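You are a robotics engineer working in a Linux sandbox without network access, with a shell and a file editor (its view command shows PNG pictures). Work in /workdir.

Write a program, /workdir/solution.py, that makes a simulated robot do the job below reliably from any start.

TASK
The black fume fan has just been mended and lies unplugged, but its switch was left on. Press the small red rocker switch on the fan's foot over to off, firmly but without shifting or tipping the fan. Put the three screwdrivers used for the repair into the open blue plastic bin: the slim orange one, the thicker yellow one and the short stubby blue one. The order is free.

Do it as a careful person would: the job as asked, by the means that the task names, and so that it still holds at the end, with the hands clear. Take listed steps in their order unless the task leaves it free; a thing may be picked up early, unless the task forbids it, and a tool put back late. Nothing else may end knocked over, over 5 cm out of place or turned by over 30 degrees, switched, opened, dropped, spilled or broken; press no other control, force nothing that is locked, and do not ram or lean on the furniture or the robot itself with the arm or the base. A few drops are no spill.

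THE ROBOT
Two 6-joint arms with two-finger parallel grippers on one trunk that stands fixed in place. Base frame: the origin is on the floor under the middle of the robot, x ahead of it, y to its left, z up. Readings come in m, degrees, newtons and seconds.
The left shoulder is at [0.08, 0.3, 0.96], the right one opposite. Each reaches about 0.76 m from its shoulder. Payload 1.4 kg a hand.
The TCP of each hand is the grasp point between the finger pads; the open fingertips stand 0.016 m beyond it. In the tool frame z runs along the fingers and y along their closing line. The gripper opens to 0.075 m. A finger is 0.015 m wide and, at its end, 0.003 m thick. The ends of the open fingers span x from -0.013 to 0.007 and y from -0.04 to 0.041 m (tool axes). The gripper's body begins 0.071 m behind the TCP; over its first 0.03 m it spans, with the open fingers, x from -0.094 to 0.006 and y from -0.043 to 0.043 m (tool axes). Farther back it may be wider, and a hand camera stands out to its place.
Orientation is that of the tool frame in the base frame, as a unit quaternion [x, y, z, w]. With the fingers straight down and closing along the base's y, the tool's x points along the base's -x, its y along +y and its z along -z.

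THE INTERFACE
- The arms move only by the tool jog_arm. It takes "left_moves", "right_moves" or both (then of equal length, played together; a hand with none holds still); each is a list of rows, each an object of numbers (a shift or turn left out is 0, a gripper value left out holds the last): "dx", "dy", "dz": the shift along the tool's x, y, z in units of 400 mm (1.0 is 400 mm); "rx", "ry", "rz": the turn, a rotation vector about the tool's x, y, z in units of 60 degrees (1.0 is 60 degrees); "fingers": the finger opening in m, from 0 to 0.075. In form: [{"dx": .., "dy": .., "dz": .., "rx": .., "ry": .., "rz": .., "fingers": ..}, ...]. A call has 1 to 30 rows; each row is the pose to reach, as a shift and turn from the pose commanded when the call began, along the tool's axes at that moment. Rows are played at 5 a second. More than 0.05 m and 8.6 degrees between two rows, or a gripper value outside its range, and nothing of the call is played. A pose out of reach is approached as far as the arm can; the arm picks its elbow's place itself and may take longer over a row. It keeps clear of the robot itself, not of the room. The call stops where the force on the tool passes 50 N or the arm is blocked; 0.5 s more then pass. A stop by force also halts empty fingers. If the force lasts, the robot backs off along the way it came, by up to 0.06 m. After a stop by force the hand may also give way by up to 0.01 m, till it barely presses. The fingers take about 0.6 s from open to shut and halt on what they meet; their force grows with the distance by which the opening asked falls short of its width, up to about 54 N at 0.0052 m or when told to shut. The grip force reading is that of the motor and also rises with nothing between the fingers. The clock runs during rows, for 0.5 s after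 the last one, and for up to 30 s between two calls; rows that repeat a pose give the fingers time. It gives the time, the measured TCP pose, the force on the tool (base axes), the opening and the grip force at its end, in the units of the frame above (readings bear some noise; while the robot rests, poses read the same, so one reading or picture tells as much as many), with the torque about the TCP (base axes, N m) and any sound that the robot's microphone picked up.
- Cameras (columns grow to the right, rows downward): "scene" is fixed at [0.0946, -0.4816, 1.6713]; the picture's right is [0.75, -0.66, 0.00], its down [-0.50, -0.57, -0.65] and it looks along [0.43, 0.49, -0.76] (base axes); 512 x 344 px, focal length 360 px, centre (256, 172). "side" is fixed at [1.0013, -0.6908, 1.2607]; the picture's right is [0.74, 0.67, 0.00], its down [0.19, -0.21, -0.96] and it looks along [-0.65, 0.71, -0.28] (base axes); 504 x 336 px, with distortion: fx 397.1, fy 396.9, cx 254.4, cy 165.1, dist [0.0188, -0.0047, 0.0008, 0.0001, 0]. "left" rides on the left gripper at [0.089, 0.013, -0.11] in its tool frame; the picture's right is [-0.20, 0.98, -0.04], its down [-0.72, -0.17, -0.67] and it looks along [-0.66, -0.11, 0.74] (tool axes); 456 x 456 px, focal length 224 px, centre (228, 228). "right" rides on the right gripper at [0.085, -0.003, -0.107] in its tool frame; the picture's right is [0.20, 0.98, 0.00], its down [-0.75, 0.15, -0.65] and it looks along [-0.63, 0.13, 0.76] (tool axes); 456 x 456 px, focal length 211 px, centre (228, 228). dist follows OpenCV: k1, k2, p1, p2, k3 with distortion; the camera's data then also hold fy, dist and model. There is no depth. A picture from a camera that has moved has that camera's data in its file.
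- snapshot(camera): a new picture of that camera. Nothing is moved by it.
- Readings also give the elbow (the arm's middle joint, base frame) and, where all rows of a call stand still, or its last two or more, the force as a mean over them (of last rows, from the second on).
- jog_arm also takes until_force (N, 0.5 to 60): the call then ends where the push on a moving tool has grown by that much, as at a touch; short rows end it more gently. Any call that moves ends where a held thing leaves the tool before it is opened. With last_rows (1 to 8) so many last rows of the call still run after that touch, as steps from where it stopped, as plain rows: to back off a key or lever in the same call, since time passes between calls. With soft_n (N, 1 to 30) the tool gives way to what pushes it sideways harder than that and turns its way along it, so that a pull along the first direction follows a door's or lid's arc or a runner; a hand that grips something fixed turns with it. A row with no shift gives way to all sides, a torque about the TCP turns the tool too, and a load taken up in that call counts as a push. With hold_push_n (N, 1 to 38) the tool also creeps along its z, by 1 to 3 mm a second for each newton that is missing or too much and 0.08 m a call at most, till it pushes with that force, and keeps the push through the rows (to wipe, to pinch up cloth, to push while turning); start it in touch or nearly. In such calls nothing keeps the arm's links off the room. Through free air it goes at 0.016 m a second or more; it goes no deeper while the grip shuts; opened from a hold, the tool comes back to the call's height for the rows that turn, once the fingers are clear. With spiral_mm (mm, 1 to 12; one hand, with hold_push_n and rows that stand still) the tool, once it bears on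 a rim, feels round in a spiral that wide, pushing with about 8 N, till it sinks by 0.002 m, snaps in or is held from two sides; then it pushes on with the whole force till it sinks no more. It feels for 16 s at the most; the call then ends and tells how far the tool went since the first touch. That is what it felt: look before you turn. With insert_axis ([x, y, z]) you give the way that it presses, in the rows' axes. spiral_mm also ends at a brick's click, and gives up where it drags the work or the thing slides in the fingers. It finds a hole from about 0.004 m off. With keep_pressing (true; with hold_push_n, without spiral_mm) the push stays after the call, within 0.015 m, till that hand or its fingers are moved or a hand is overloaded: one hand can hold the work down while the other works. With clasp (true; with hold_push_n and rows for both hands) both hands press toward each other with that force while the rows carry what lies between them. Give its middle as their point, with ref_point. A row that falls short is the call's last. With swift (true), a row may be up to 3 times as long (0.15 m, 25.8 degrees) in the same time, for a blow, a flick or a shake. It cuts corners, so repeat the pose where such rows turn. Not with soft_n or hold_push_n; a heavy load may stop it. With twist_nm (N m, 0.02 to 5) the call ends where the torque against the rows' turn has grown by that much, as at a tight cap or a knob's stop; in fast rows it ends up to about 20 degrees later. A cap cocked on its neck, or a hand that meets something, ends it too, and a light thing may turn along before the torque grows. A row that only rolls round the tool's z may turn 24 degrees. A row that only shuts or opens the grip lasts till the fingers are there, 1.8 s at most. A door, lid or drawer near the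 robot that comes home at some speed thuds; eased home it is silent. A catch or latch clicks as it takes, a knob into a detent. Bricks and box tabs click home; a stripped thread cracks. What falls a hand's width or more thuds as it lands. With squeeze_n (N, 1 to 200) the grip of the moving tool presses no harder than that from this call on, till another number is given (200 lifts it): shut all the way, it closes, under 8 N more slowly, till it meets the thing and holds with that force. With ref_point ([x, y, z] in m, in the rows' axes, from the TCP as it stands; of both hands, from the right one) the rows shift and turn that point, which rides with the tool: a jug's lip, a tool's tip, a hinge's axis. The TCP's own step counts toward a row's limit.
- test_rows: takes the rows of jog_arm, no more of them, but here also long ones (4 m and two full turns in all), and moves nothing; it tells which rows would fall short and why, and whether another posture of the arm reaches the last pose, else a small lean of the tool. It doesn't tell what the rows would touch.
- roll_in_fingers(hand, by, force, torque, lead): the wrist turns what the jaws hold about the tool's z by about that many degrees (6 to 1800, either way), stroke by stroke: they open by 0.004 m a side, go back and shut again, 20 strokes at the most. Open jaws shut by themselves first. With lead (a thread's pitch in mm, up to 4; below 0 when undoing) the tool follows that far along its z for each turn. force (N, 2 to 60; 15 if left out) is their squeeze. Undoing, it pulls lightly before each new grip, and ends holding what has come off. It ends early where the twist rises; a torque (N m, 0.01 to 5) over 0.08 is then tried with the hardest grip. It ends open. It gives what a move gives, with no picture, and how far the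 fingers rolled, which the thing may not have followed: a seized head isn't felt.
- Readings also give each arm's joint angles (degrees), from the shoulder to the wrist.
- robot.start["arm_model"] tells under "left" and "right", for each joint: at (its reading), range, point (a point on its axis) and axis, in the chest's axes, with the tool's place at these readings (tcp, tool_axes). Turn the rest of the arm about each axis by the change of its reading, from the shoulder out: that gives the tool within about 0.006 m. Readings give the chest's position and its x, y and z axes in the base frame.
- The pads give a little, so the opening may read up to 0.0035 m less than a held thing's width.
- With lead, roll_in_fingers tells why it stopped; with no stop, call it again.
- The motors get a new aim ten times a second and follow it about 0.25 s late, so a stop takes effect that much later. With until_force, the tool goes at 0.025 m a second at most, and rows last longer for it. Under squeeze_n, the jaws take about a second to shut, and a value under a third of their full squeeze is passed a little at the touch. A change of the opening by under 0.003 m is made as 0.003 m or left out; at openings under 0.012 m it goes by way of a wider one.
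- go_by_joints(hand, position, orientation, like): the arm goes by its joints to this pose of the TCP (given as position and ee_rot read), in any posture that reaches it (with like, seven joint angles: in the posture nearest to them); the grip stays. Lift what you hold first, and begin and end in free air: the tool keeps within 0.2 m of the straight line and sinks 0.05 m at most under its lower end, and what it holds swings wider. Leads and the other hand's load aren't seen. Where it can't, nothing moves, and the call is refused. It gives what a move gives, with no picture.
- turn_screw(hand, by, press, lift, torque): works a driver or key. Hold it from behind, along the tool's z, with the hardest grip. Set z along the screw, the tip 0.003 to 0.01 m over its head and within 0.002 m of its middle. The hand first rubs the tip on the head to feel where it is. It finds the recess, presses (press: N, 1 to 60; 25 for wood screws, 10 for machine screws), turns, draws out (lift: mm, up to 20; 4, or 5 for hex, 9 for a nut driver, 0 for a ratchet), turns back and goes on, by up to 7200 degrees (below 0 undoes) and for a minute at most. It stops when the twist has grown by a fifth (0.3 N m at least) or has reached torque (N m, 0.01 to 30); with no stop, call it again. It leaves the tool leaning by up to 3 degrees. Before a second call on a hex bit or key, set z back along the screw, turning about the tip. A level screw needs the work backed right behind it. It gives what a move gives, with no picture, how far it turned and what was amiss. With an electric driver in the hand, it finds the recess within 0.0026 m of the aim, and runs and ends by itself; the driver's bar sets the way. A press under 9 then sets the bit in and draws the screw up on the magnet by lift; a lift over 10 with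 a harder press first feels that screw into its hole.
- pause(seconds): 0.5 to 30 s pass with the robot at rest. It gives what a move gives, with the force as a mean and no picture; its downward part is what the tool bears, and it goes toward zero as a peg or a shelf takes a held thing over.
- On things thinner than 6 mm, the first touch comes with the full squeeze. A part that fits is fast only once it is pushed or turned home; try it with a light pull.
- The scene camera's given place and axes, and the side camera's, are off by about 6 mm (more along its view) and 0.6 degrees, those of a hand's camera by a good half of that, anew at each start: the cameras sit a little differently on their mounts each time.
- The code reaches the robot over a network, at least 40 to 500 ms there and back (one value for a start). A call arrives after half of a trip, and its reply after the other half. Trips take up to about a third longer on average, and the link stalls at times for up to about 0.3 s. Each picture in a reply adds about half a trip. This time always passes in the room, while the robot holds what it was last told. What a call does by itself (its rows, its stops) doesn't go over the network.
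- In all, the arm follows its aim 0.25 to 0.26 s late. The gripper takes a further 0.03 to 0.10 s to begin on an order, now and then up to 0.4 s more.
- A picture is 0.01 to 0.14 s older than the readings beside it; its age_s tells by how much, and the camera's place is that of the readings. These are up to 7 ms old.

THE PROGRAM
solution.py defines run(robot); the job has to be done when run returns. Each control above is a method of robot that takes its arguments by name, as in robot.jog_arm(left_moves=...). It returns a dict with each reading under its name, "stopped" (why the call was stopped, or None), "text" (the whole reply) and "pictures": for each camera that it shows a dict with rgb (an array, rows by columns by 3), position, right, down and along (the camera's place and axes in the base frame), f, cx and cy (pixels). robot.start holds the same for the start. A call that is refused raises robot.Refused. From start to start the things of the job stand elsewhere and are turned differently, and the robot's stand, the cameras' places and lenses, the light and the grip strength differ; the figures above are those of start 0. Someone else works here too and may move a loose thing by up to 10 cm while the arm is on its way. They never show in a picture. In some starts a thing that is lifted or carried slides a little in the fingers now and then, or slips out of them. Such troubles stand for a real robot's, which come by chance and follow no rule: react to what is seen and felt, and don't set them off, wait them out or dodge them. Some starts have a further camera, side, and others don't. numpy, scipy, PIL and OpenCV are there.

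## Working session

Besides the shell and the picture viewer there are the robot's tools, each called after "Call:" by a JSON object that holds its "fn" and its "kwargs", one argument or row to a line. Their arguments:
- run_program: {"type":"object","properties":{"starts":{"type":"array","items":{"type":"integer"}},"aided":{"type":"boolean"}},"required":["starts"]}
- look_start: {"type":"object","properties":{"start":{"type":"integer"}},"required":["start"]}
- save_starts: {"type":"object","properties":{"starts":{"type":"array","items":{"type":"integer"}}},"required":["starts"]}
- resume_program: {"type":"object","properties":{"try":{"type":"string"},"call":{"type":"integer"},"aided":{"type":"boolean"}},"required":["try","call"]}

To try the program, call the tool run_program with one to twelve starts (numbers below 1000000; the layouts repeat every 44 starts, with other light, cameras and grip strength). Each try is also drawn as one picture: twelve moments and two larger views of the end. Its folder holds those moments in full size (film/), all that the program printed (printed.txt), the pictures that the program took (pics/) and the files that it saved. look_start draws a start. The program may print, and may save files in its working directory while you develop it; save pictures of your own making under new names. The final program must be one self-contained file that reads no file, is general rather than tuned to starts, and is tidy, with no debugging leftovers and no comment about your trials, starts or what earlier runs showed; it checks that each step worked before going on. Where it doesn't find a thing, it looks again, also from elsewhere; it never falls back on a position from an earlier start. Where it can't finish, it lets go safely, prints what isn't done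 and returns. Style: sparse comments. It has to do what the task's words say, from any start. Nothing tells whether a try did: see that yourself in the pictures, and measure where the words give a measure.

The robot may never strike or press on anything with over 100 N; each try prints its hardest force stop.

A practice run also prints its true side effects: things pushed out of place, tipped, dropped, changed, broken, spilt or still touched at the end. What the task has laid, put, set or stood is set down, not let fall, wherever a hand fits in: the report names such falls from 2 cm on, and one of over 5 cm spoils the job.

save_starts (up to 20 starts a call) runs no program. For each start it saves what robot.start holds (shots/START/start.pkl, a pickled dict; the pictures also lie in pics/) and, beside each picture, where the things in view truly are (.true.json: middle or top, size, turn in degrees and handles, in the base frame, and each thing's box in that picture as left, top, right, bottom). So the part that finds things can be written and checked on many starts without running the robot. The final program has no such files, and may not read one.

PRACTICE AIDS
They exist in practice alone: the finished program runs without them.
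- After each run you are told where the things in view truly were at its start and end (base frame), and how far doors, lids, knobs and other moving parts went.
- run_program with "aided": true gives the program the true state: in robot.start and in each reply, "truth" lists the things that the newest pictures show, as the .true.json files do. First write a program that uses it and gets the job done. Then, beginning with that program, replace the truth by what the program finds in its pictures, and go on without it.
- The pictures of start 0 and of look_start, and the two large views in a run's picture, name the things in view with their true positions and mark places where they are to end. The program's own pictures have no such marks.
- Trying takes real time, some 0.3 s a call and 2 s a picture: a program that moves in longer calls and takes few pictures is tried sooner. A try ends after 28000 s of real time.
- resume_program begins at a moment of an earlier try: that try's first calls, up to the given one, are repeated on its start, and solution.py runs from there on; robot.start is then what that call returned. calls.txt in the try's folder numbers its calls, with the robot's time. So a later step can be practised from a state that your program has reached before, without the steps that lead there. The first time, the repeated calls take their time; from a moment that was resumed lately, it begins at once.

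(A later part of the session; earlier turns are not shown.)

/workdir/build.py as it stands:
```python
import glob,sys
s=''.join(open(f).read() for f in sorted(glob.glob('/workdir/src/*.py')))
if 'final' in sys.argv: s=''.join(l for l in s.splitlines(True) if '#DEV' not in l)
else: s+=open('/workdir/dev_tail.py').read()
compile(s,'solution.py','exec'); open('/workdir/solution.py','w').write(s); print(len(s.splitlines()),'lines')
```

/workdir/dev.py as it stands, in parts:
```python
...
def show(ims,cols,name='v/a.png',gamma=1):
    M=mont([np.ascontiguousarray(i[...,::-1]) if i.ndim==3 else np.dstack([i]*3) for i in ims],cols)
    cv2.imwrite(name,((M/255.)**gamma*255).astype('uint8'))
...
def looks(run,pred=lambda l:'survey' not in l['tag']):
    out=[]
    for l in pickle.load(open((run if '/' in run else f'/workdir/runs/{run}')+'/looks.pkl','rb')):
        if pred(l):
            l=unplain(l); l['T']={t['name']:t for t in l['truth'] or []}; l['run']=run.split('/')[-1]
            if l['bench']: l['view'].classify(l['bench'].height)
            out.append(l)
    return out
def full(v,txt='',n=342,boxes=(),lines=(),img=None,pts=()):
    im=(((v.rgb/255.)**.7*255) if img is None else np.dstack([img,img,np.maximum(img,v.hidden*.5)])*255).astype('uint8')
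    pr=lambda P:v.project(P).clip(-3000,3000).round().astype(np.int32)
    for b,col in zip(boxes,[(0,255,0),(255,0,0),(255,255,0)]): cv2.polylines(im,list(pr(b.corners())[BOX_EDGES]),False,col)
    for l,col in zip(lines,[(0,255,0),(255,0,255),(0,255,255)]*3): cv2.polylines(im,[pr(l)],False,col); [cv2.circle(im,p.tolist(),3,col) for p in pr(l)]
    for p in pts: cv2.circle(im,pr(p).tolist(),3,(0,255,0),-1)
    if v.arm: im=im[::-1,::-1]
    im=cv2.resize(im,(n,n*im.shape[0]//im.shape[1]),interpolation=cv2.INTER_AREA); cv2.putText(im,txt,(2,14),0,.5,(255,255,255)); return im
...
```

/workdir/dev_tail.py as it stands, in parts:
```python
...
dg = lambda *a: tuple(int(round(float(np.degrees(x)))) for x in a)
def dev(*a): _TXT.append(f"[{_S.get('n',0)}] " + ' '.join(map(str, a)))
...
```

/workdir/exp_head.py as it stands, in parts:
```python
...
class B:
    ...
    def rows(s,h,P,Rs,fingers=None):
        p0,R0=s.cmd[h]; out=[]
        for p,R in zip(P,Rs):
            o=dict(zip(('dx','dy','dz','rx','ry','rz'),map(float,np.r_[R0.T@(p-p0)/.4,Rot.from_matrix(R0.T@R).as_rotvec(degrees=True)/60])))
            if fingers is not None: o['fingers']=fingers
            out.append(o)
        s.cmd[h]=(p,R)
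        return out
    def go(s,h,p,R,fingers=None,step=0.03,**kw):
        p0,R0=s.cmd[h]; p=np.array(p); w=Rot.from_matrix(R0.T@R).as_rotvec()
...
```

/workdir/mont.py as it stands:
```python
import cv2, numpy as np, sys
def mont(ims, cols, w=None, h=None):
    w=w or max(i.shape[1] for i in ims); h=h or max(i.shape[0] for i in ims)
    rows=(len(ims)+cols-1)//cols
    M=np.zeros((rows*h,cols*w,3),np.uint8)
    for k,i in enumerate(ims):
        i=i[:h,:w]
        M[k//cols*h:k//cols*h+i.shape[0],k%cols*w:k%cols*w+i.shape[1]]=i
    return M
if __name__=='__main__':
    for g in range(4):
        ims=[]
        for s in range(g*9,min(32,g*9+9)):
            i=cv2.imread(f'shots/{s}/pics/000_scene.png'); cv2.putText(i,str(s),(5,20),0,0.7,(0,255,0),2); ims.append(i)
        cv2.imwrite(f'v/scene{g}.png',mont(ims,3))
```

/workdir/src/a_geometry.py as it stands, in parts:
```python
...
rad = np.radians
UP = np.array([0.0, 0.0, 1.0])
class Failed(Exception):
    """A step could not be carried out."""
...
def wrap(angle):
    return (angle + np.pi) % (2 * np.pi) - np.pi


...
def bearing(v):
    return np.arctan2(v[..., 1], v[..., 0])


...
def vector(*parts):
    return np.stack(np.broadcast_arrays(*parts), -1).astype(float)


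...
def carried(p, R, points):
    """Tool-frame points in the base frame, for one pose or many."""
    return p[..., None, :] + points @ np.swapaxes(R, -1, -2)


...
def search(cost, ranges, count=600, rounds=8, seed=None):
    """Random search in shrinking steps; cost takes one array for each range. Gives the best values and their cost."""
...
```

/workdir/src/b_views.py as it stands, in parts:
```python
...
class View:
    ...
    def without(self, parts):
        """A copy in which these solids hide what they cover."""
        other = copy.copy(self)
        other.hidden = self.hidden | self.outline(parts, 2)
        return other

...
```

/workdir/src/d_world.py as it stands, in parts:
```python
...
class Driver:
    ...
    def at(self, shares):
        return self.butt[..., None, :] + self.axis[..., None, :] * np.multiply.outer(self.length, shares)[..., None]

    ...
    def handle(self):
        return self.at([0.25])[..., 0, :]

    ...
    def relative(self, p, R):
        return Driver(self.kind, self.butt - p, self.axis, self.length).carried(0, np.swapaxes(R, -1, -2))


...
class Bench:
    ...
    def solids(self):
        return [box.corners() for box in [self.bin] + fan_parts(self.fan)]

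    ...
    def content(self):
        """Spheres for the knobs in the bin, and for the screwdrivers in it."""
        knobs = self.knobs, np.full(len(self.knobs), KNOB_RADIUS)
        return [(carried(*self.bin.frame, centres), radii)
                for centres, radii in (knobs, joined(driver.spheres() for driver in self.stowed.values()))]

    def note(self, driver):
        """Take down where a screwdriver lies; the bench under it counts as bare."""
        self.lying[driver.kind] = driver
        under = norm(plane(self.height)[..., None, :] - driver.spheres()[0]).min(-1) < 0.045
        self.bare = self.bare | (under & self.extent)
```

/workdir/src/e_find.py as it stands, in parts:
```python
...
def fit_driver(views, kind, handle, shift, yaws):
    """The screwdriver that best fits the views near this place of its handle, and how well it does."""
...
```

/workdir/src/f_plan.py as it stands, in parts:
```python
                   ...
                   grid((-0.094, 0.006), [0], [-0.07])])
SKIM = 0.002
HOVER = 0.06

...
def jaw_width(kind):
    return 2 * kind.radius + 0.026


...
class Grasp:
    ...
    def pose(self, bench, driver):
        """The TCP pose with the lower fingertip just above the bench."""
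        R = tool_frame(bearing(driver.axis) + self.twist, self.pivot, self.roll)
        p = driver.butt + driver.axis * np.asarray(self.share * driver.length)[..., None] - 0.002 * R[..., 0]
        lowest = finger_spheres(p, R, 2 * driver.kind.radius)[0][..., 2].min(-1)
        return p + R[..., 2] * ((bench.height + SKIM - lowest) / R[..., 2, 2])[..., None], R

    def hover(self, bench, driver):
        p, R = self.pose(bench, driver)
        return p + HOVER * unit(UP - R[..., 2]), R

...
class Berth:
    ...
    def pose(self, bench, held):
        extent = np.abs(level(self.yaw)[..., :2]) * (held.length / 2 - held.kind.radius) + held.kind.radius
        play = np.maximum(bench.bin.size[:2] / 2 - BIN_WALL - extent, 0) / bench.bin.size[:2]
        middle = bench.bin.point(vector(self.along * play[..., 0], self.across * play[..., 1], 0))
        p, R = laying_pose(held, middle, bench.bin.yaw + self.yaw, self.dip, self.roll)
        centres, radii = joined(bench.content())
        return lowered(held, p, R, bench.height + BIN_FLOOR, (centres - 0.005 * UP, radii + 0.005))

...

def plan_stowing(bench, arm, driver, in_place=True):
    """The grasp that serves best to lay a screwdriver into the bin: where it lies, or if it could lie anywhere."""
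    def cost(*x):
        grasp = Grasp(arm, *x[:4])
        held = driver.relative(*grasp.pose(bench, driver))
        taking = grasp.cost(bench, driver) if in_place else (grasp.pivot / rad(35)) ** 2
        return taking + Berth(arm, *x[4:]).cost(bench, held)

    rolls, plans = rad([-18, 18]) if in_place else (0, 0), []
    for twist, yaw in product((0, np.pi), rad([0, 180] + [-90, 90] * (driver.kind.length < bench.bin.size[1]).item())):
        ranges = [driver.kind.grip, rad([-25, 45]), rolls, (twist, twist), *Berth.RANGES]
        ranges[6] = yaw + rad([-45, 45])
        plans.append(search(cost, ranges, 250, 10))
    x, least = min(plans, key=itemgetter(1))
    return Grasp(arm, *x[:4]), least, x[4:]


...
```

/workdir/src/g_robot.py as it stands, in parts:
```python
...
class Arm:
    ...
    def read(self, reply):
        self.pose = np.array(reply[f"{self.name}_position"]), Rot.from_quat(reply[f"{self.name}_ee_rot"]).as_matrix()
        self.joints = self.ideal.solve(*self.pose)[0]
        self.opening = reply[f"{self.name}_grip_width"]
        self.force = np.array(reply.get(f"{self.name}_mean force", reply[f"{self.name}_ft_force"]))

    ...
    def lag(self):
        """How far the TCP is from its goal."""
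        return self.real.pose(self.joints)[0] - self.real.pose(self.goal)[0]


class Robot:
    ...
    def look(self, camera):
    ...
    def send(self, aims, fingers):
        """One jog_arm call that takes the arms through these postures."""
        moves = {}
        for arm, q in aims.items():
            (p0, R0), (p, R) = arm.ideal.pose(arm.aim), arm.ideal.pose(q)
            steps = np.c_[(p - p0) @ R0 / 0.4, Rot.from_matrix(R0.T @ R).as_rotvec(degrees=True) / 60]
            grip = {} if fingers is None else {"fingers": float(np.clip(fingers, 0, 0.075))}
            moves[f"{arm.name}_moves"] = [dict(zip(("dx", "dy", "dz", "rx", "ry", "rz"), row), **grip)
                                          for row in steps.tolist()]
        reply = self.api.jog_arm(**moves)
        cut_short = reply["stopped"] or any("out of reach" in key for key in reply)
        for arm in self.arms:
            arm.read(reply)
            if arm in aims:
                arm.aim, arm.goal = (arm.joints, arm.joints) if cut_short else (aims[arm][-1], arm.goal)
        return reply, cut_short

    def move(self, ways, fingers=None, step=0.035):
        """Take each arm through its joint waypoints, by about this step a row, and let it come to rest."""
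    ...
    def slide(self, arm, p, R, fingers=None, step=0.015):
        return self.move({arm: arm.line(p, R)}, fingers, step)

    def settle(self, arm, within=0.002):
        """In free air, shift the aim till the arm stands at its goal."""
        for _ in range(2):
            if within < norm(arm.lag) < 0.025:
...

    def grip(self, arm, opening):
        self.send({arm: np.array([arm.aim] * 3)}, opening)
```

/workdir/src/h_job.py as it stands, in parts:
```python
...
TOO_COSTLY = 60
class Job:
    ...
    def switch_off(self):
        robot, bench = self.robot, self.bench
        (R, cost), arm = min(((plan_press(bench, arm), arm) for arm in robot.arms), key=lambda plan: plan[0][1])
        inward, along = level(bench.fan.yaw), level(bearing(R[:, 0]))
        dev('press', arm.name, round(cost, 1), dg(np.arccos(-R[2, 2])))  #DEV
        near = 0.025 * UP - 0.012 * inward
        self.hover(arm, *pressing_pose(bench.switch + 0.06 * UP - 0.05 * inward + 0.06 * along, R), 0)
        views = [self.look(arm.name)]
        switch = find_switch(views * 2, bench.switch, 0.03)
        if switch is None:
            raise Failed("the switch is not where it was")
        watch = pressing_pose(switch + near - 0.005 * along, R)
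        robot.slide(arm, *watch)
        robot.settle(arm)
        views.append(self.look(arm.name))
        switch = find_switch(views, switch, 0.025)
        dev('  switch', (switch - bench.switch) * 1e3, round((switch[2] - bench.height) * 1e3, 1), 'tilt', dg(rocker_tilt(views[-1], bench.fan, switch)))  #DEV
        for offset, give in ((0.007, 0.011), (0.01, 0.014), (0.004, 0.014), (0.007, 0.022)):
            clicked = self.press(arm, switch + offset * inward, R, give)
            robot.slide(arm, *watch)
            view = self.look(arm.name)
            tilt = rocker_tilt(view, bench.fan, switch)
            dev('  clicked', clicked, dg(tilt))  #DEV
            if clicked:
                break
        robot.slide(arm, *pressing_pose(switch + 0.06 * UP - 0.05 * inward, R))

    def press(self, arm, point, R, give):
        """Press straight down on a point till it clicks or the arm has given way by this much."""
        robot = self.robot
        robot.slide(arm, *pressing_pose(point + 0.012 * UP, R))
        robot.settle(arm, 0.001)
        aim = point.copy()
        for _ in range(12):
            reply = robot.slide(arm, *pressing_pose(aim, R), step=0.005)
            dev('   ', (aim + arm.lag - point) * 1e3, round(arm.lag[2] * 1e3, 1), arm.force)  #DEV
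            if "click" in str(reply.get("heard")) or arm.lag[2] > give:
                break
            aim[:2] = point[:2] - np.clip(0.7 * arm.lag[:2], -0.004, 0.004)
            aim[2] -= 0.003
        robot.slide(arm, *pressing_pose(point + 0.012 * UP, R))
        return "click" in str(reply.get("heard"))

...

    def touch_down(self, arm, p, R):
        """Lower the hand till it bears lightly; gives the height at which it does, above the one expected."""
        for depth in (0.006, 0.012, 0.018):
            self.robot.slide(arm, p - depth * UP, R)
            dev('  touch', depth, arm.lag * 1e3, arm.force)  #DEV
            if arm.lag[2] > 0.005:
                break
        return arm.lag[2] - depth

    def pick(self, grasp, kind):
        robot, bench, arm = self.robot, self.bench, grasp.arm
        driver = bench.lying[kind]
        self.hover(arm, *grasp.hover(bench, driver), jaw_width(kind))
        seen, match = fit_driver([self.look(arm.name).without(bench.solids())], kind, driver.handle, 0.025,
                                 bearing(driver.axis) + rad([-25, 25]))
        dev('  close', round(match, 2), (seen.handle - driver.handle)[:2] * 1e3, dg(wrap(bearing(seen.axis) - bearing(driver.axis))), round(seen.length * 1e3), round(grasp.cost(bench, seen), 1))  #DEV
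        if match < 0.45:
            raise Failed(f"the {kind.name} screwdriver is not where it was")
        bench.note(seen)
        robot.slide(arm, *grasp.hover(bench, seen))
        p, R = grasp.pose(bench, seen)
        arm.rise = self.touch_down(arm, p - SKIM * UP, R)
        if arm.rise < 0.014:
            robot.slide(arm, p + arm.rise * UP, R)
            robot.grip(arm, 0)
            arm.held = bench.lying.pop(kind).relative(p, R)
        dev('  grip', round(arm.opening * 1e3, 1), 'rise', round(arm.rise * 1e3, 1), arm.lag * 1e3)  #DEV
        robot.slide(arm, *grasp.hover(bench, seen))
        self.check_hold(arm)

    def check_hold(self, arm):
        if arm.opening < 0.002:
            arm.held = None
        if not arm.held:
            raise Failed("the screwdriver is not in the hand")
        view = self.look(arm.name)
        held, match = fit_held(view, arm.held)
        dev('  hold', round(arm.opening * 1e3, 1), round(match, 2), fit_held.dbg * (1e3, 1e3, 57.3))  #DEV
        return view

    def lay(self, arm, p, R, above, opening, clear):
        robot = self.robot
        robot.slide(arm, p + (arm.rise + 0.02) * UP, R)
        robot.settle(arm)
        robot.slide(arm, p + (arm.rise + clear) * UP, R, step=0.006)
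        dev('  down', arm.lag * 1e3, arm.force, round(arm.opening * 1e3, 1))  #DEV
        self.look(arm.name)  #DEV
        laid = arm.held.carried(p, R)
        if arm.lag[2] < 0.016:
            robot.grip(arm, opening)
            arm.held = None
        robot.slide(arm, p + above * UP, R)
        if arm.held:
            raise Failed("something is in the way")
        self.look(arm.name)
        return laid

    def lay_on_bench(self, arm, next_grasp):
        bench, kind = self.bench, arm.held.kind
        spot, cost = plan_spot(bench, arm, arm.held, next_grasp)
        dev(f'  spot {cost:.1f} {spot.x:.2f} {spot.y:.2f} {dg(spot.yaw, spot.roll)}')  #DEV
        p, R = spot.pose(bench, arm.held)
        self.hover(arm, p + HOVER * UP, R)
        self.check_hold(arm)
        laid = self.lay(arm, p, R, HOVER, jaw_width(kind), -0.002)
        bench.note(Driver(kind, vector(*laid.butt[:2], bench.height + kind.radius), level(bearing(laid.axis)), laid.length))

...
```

```bash
cd /workdir; cat runs/010_start3/dev.txt | grep -v '^ ' | cut -c1-170; echo; grep -v '^ ' runs/010_start12/dev.txt | grep -v touch | cut -c1-170
```

```text
[19] seen {'stubby': (array([513., -21.]), array([57.8, 37.5])), 'yellow': (array([624., -79.]), array([55.5, 37.5])), 'orange': (array([707.,  19.]), array([77. , 35.6])
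[25] bin [-2.2  1.6] (-1,) 1.0
[25] knobs 9
[25] stubby direct 4.1 0.27 (-6, -9, 0) ideal 3.5 (-12, 0)
[30]   close 0.74 [5. 6.] (-1,) 94 46.3
[32]   touch 0.006 [-2.   1.  12.2] [-4.  -2.9  4.1]
[34]   grip 28.2 rise 6.2 [-2.1  0.3  0.5]
[36]   hold 28.2 0.85 [-2.8  7.4  1.1]
[36]   berth 3.5 -0.8 -0.5 (1, 5, -16)
[40]   hold 28.2 0.67 [35.  -4.2 -3.8]
[40]   bin [-0.6 -2. ] (0,) 0.89
[43]   down [-1.3 -1.  -0.1] [-0.1  0.5  0.9] 28.2
[47] yellow direct 9.1 0.20 (32, 2, 0) ideal 5.8 (-5, 0)
[47]   relay right 0.8 0.15 (30, -1, -1)
[51]   close 0.81 [6.2 3.8] (1,) 173 1.0
[53]   touch 0.006 [-3.5  2.8  8.5] [-7.9 -3.3  2.6]
[55]   grip 25.7 rise 2.5 [-0.7  3.9  2.6]
[57]   hold 25.7 0.77 [-3.9  2.6  0.3]
[57]   spot 5.4 0.51 -0.03 (-72, -11)
[61]   hold 25.7 0.79 [ 1.5  7.6 -6.6]
[65]   down [ 5.1 -2.8 11.1] [-6.6 -6.5  1.5] 25.5
[69] yellow direct 7.1 0.24 (1, 7, 0) ideal 6.3 (-7, 0)
[71]   close 0.8 [14.3 -0.4] (-3,) 159 0.9
[73]   touch 0.006 [ 1.4  2.5 11.2] [-3.4 -1.5  3.9]
[75]   grip 26.9 rise 5.2 [0.5 1.7 2.1]
[77]   hold 26.9 0.84 [ 0.6  5.  -3.1]
[77]   berth 6.0 0.3 -0.6 (180, -10, 18)
[81]   hold 26.9 0.79 [ 4.2 -0.2 25.9]
[81]   bin [-1.4 -2.3] (-1,) 0.96
[84]   down [1.4 0.8 0.6] [-0.5  0.2  1.5] 26.9
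[88] orange direct 1720.3 0.15 (45, -18, 0) ideal 3.0 (19, 180)
[88]   relay right 6.2 0.15 (52, -14, -16)
[92]   close 0.99 [6.2 6.4] (0,) 164 209.4
[94]   touch 0.006 [ 1.8  1.3 12.1] [-4.8 -3.2  3.4]
[96]   grip 18.0 rise 6.1 [-0.1  0.7 -1.4]
[98]   hold 17.9 0.93 [-3.1  2.8 14.3]
[98]   spot 15.5 0.52 -0.06 (-46, 3)
[102]   hold 17.7 0.93 [-2.9  4.  12.3]
[106]   down [ 5.9  0.5 11.3] [-1.1 -1.4  2.9] 17.5
[110] orange direct 5.5 0.33 (12, -1, 0) ideal 3.0 (15, 180)
[113]   close 1.0 [ 4.9 -2.5] (-10,) 153 1.2
[115]   touch 0.006 [ 4.7  4.6 13.7] [-8.5 -4.4 -0.4]
[117]   grip 0.0 rise 7.7 [ 5.2  3.7 12.8]
[118] FAILED the screwdriver is not in the hand
[129] seen {'orange': (array([490., -31.]), array([85.1, 37.5]))}
[129] orange direct 4.2 0.15 (5, 6, 0) ideal 3.1 (14, 180)
[133]   close 0.99 [1.  1.6] (2,) 154 0.3
[135]   touch 0.006 [-1.   1.  10.1] [-0.2 -0.1  7. ]
[137]   grip 19.0 rise 4.1 [-1.8  0.4 -1.7]
[139]   hold 19.0 0.94 [4.  2.2 2.8]
[139]   berth 3.8 -0.5 0.2 (-3, 0, 7)
[142]   hold 19.0 0.84 [ 2.  -1.3 -0.3]
[142]   bin [ 4.  13.8] (-3,) 0.93
[146]   down [ 2.1 -0.4  2.6] [-2.1 -0.2 -0.1] 19.0
[155] bin [-0.7  1.7] (0,) 0.99
[155] press left 0.1 (37,)
[159] Traceback (most recent call last):
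<run_path>.Failed: the switch is not where it was


[19] seen {'stubby': (array([485., 126.]), array([69.5, 37.5])), 'yellow': (array([628.,  14.]), array([75.8, 37.5])), 'orange': (array([668., 115.]), array([71.1, 27.9])
[25] bin [-6.3 -1.6] (1,) 1.0
[25] knobs 10
[25] stubby direct 13.1 0.24 (38, 2, 0) ideal 2.5 (-12, 0)
[25]   relay left 0.0 0.26 (0, 0, 0)
[30]   close 0.75 [0.  0.6] (4,) 99 0.0
[34]   grip 33.1 rise 1.7 [-1.9 -0.3  0.8]
[36]   hold 33.1 0.89 [ 1.3  3.1 -0.8]
[36]   spot 1.8 0.50 0.00 (-85, -10)
[40]   hold 33.1 0.83 [ 0.1  0.5 -4.5]
[44]   down [ 0.8 -0.9  4.7] [ 8.3 -5.6  1.6] 33.1
[48] stubby direct 5.0 0.22 (-24, 4, 0) ideal 3.3 (-25, 0)
[51]   close 0.65 [ 5.6 -2.4] (-8,) 92 4112.9
[51] FAILED the arm does not reach that far
[63] seen {'stubby': (array([503.,  23.]), array([53.9, 37.5])), 'yellow': (array([629.,  16.]), array([67.1, 37.5])), 'orange': (array([668., 114.]), array([66.6, 29.2])
[63] stubby direct 5.1 0.25 (27, -8, 180) ideal 2.5 (-16, 0)
[67]   close 0.62 [ 1.1 -5.4] (-10,) 79 1.1
[71]   grip 34.3 rise 3.8 [0.3 3.8 1.2]
[73]   hold 34.3 0.85 [  1.4   4.4 -34.7]
[73]   berth 3.3 -0.6 -0.4 (0, 11, -12)
[77]   hold 34.3 0.67 [25.8  5.6 33.5]
[77]   bin [ 11.1 -25. ] (2,) 1.0
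[81]   down [ 1.1 -0.3 -2.9] [6.1 1.5 2.3] 34.3
[85] yellow direct 14.3 0.21 (40, 14, 0) ideal 5.9 (26, 180)
[85]   relay left 1.5 0.15 (42, -2, -2)
[89]   close 0.86 [-1.9 -4. ] (-1,) 168 1.5
[93]   grip 24.2 rise 2.8 [-2.2 -4.5  0.8]
[95]   hold 24.2 0.86 [ 4.2  4.2 -9.4]
[95]   spot 2.8 0.50 -0.03 (-114, 0)
[99]   hold 24.2 0.89 [  6.2   5.5 -11.8]
[102]   down [ 4.  -2.6  3.7] [ 2.  -0.6  1. ] 24.2
[106] yellow direct 6.4 0.26 (29, -5, 180) ideal 5.9 (28, 180)
[110]   close 0.96 [13.3  1. ] (-2,) 182 0.9
[114]   grip 25.0 rise 2.7 [-0.4  0.3  1.2]
[116]   hold 25.0 0.89 [-0.2  0.2 -1.6]
[116]   berth 5.5 0.4 -0.4 (171, -8, 14)
[119]   hold 25.0 0.89 [ 4.   0.  -2.7]
[119]   bin [-25. -25.] (-9,) 0.87
[121]   down [0.5 0.1 1.3] [2.2 0.7 1.7] 25.0
[125] orange direct 8898.5 0.15 (45, 18, 0) ideal 9.6 (21, 180)
[125]   relay left 1.7 0.15 (44, -3, -3)
[130]   close 0.79 [3.5 2.8] (3,) 153 2.3
[134]   grip 16.8 rise 4.5 [ 2.7 -1.1  8.9]
[136]   hold 16.8 0.82 [-34.5   7.9   9.9]
[136]   spot 1.9 0.49 -0.04 (-106, 1)
[140]   hold 16.8 0.87 [-25.5   7.5   5.7]
[141]     !! stopped stopped in row 5 (left hand): the held thing left the tool; the commanded pose is now the measured one
[141] FAILED the arm stopped short (stopped in row 5 (left hand): the held thing left the tool; the commanded pose is now the measured one)
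[153] seen {}
[153]   spot 1.9 0.49 -0.04 (-106, 1)
[157] FAILED the screwdriver is not in the hand
[169] seen {'orange': (array([517.,  -7.]), array([75.5, 37.5]))}
[169] orange direct 10.4 0.18 (27, -5, 180) ideal 9.6 (17, 180)
[173]   close 0.8 [1.7 4.2] (2,) 167 1.1
[177]   grip 0.0 rise 4.2 [ 2.4  3.4 18.5]
[178] FAILED the screwdriver is not in the hand
[189] seen {'orange': (array([528., -10.]), array([70.7, 37.5]))}
[189] orange direct 10.8 0.35 (27, -13, 180) ideal 9.5 (11, 180)
[193]   close 0.97 [4.4 2.9] (1,) 171 2.2
[197]   grip 0.0 rise 4.6 [ 4.4  0.6 11.3]
[198] FAILED the screwdriver is not in the hand
[209] seen {'orange': (array([540., -11.]), array([61.8, 37.5]))}
[209] orange direct 11.4 0.23 (24, -14, 180) ideal 9.6 (20, 180)
[213]   close 0.93 [2.7 7.7] (2,) 172 2.3
[217]   grip 17.2 rise 4.2 [-0.3 -0.4 -0.1]
[219]   hold 17.2 0.97 [ 1.6  0.1 -1.6]
[219]   berth 9.9 0.7 -0.4 (171, -1, 14)
[223]   hold 17.2 0.92 [ 6.   8.  14.2]
[223]   bin [-21.5 -17.5] (-9,) 0.94
[227]   down [-0.3 -0.8 -1.8] [6.3 0.6 1.3] 17.2
[236] bin [ 2.  -6.5] (0,) 1.0
[236] press left 0.1 (37,)
[241] Traceback (most recent call last):
<run_path>.Failed: the switch is not where it was
```

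```bash
cd /workdir && cat > lk.py <<'E'
from dev import *
ims=[]
for arg in sys.argv[1:]:
  run,ns=arg.split(':'); R=[tuple(map(int,(x+'-'+x).split('-')[:2])) for x in ns.split(',')]
  for l in looks(run.replace('_','_start'),lambda l:any(a<=l['n']<=b for a,b in R)):
    v=l['view']; B=l['bench']
    if B is None: ims.append(full(v,f"{l['n']}",300)); continue
    D=list(B.lying.values())+[d.carried(*B.bin.frame) for d in B.stowed.values()]
    if v.arm and v.arm.held: D.append(v.arm.held.carried(v.tcp,v.tool))
    ims.append(full(v,f"{run} {l['n']} {l['tag'].split('/')[-1]}",300,[B.bin],[d.at([0,d.kind.stations[-1],1]) for d in D if (d.handle-v.eye)@v.axes[:,2]>.05],pts=[B.switch]+([] if B.knobs is None else list(B.content()[0][0]))))
show(ims,min(5,len(ims)))
E
python lk.py 010_12:77,81,119,121,136,140,173,223,227,230-241 010_3:40,81,159
```

```text
(no output)
```

View /workdir/v/a.png

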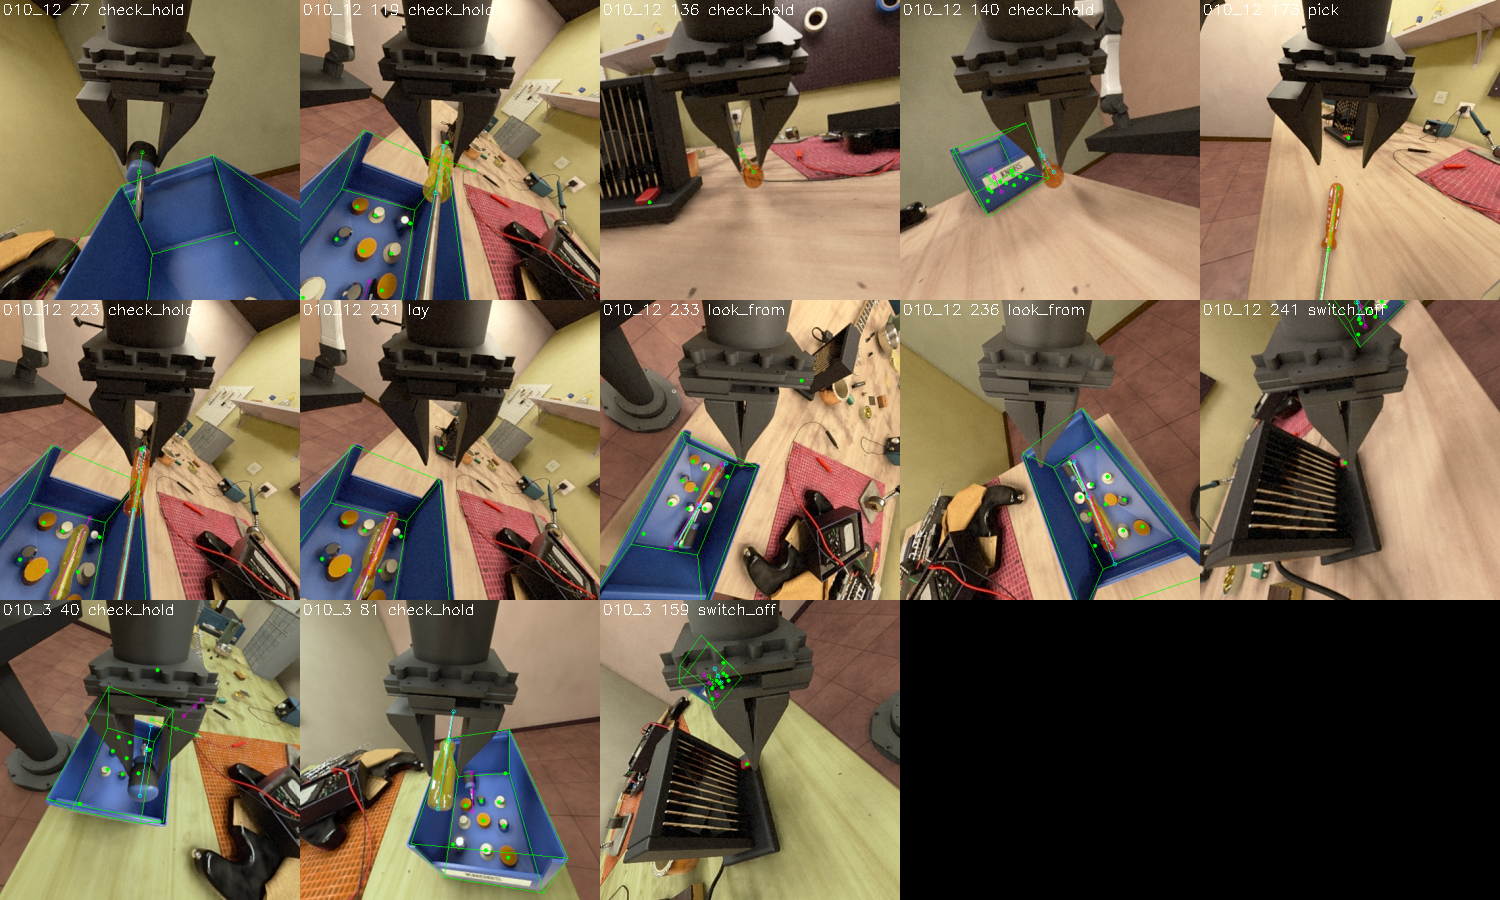

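```bash
cd /workdir && python - <<'E'
s=open('/workdir/src/g_robot.py').read()
s=s.replace('''            grip = {} if fingers is None else {"fingers": float(np.clip(fingers, 0, 0.075))}
            moves[f"{arm.name}_moves"] = [dict(zip(("dx", "dy", "dz", "rx", "ry", "rz"), row), **grip)
                                          for row in steps.tolist()]
''','''            if fingers is not None:
                steps = np.c_[steps, np.broadcast_to(fingers, len(q))]
            moves[f"{arm.name}_moves"] = [dict(zip(("dx", "dy", "dz", "rx", "ry", "rz", "fingers"), row))
                                          for row in steps.tolist()]
''')
s=s.replace('''    def grip(self, arm, opening):
        self.send({arm: np.array([arm.aim] * 3)}, opening)
''','''    def grip(self, arm, *openings):
        self.send({arm: np.array([arm.aim] * 3 * len(openings))}, np.repeat(openings, 3))
''')
s=s.replace('''                arm.aim, arm.goal = (arm.joints, arm.joints) if cut_short else (aims[arm][-1], arm.goal)
''','''                arm.aim, arm.goal = (arm.joints, arm.joints) if cut_short else (aims[arm][-1], arm.goal)
            if arm.opening < 0.0015:
                arm.held = None
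''')
open('/workdir/src/g_robot.py','w').write(s)

s=open('/workdir/src/f_plan.py').read()
s=s.replace('def plan_stowing(','''def adjust_grasp(bench, grasp, driver):
    """The nearest good grasp once the screwdriver's place is better known."""
    planned = np.array([grasp.share, grasp.pivot, grasp.roll, grasp.twist])
    leeway = np.r_[0.03, rad([8, 8, 8])]

    def cost(*x):
        return Grasp(grasp.arm, *x).cost(bench, driver) + 4 * (((vector(*x) - planned) / leeway) ** 2).sum(-1)

    x, least = search(cost, np.c_[planned - leeway, planned + leeway], 150)
    return Grasp(grasp.arm, *x), least


def plan_stowing(''')
s=s.replace("SKIM = 0.002\n","").replace("bench.height + SKIM - lowest","bench.height - lowest").replace("with the lower fingertip just above the bench","with the lower fingertip on the bench")
open('/workdir/src/f_plan.py','w').write(s)

s=open('/workdir/src/h_job.py').read()
s=s.replace("0.05 * inward + 0.06 * along","0.05 * inward - 0.04 * along")
a=s.index('    def touch_down'); b=s.index('    def check_hold')
s=s[:a]+'''    def touch_down(self, arm, p, R):
        """Lower the hand till it bears lightly; gives the height at which it does, above the one expected."""
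        self.robot.slide(arm, p + 0.018 * UP, R)
        self.robot.settle(arm, 0.0015)
        for depth in (0.004, 0.009, 0.014, 0.019):
            self.robot.slide(arm, p - depth * UP, R, step=0.006)
            dev('  touch', depth, arm.lag * 1e3, arm.force)  #DEV
            if arm.lag[2] > 0.006:
                break
        return arm.lag[2] - depth

    def pick(self, grasp, kind):
        robot, bench, arm = self.robot, self.bench, grasp.arm
        driver = bench.lying[kind]
        self.hover(arm, *grasp.hover(bench, driver), jaw_width(kind))
        view = self.look(arm.name).without(bench.solids())
        seen, match = fit_driver([view], kind, vector(*driver.handle[:2], bench.height + 0.9 * kind.radius), 0.025,
                                 bearing(driver.axis) + rad([-25, 25]))
        grasp, cost = adjust_grasp(bench, grasp, seen)
        dev('  close', round(match, 2), (seen.handle - driver.handle)[:2] * 1e3, dg(wrap(bearing(seen.axis) - bearing(driver.axis))), round(seen.length * 1e3), round(cost, 1))  #DEV
        if match < 0.45 or cost > TOO_COSTLY:
            raise Failed(f"the {kind.name} screwdriver is not where it was")
        bench.note(seen)
        robot.slide(arm, *grasp.hover(bench, seen))
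        p, R = grasp.pose(bench, seen)
        rise = self.touch_down(arm, p, R)
        self.look(arm.name)  #DEV
        if rise < 0.014:
            bench.height += rise
            robot.slide(arm, p + (rise - 0.004) * UP, R)
            width = 2 * kind.radius * np.interp(grasp.share, kind.stations, kind.girths)
            robot.grip(arm, width + 0.002, width + 0.008, 0)  # centre the handle first, or a finger climbs it as it rolls
            arm.held = bench.lying.pop(kind).relative(p, R)
        dev('  grip', round(arm.opening * 1e3, 1), 'rise', round(rise * 1e3, 1), arm.lag * 1e3)  #DEV
        robot.slide(arm, *grasp.hover(bench, seen))
        self.check_hold(arm)

'''+s[b:]
s=s.replace('''        if arm.opening < 0.002:
            arm.held = None
''','').replace("(arm.rise + 0.02) * UP","0.02 * UP").replace("(arm.rise + clear) * UP","clear * UP")
s=s.replace('''        robot = self.robot
        robot.slide(arm, p + 0.02 * UP, R)''','''        robot, laid = self.robot, arm.held.carried(p, R)
        robot.slide(arm, p + 0.02 * UP, R)''').replace("        laid = arm.held.carried(p, R)\n        if arm.lag","        if arm.lag")
s=s.replace("jaw_width(kind), -0.002)","jaw_width(kind), 0)")
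open('/workdir/src/h_job.py','w').write(s)
E
python build.py
```

```text
1533 lines
```

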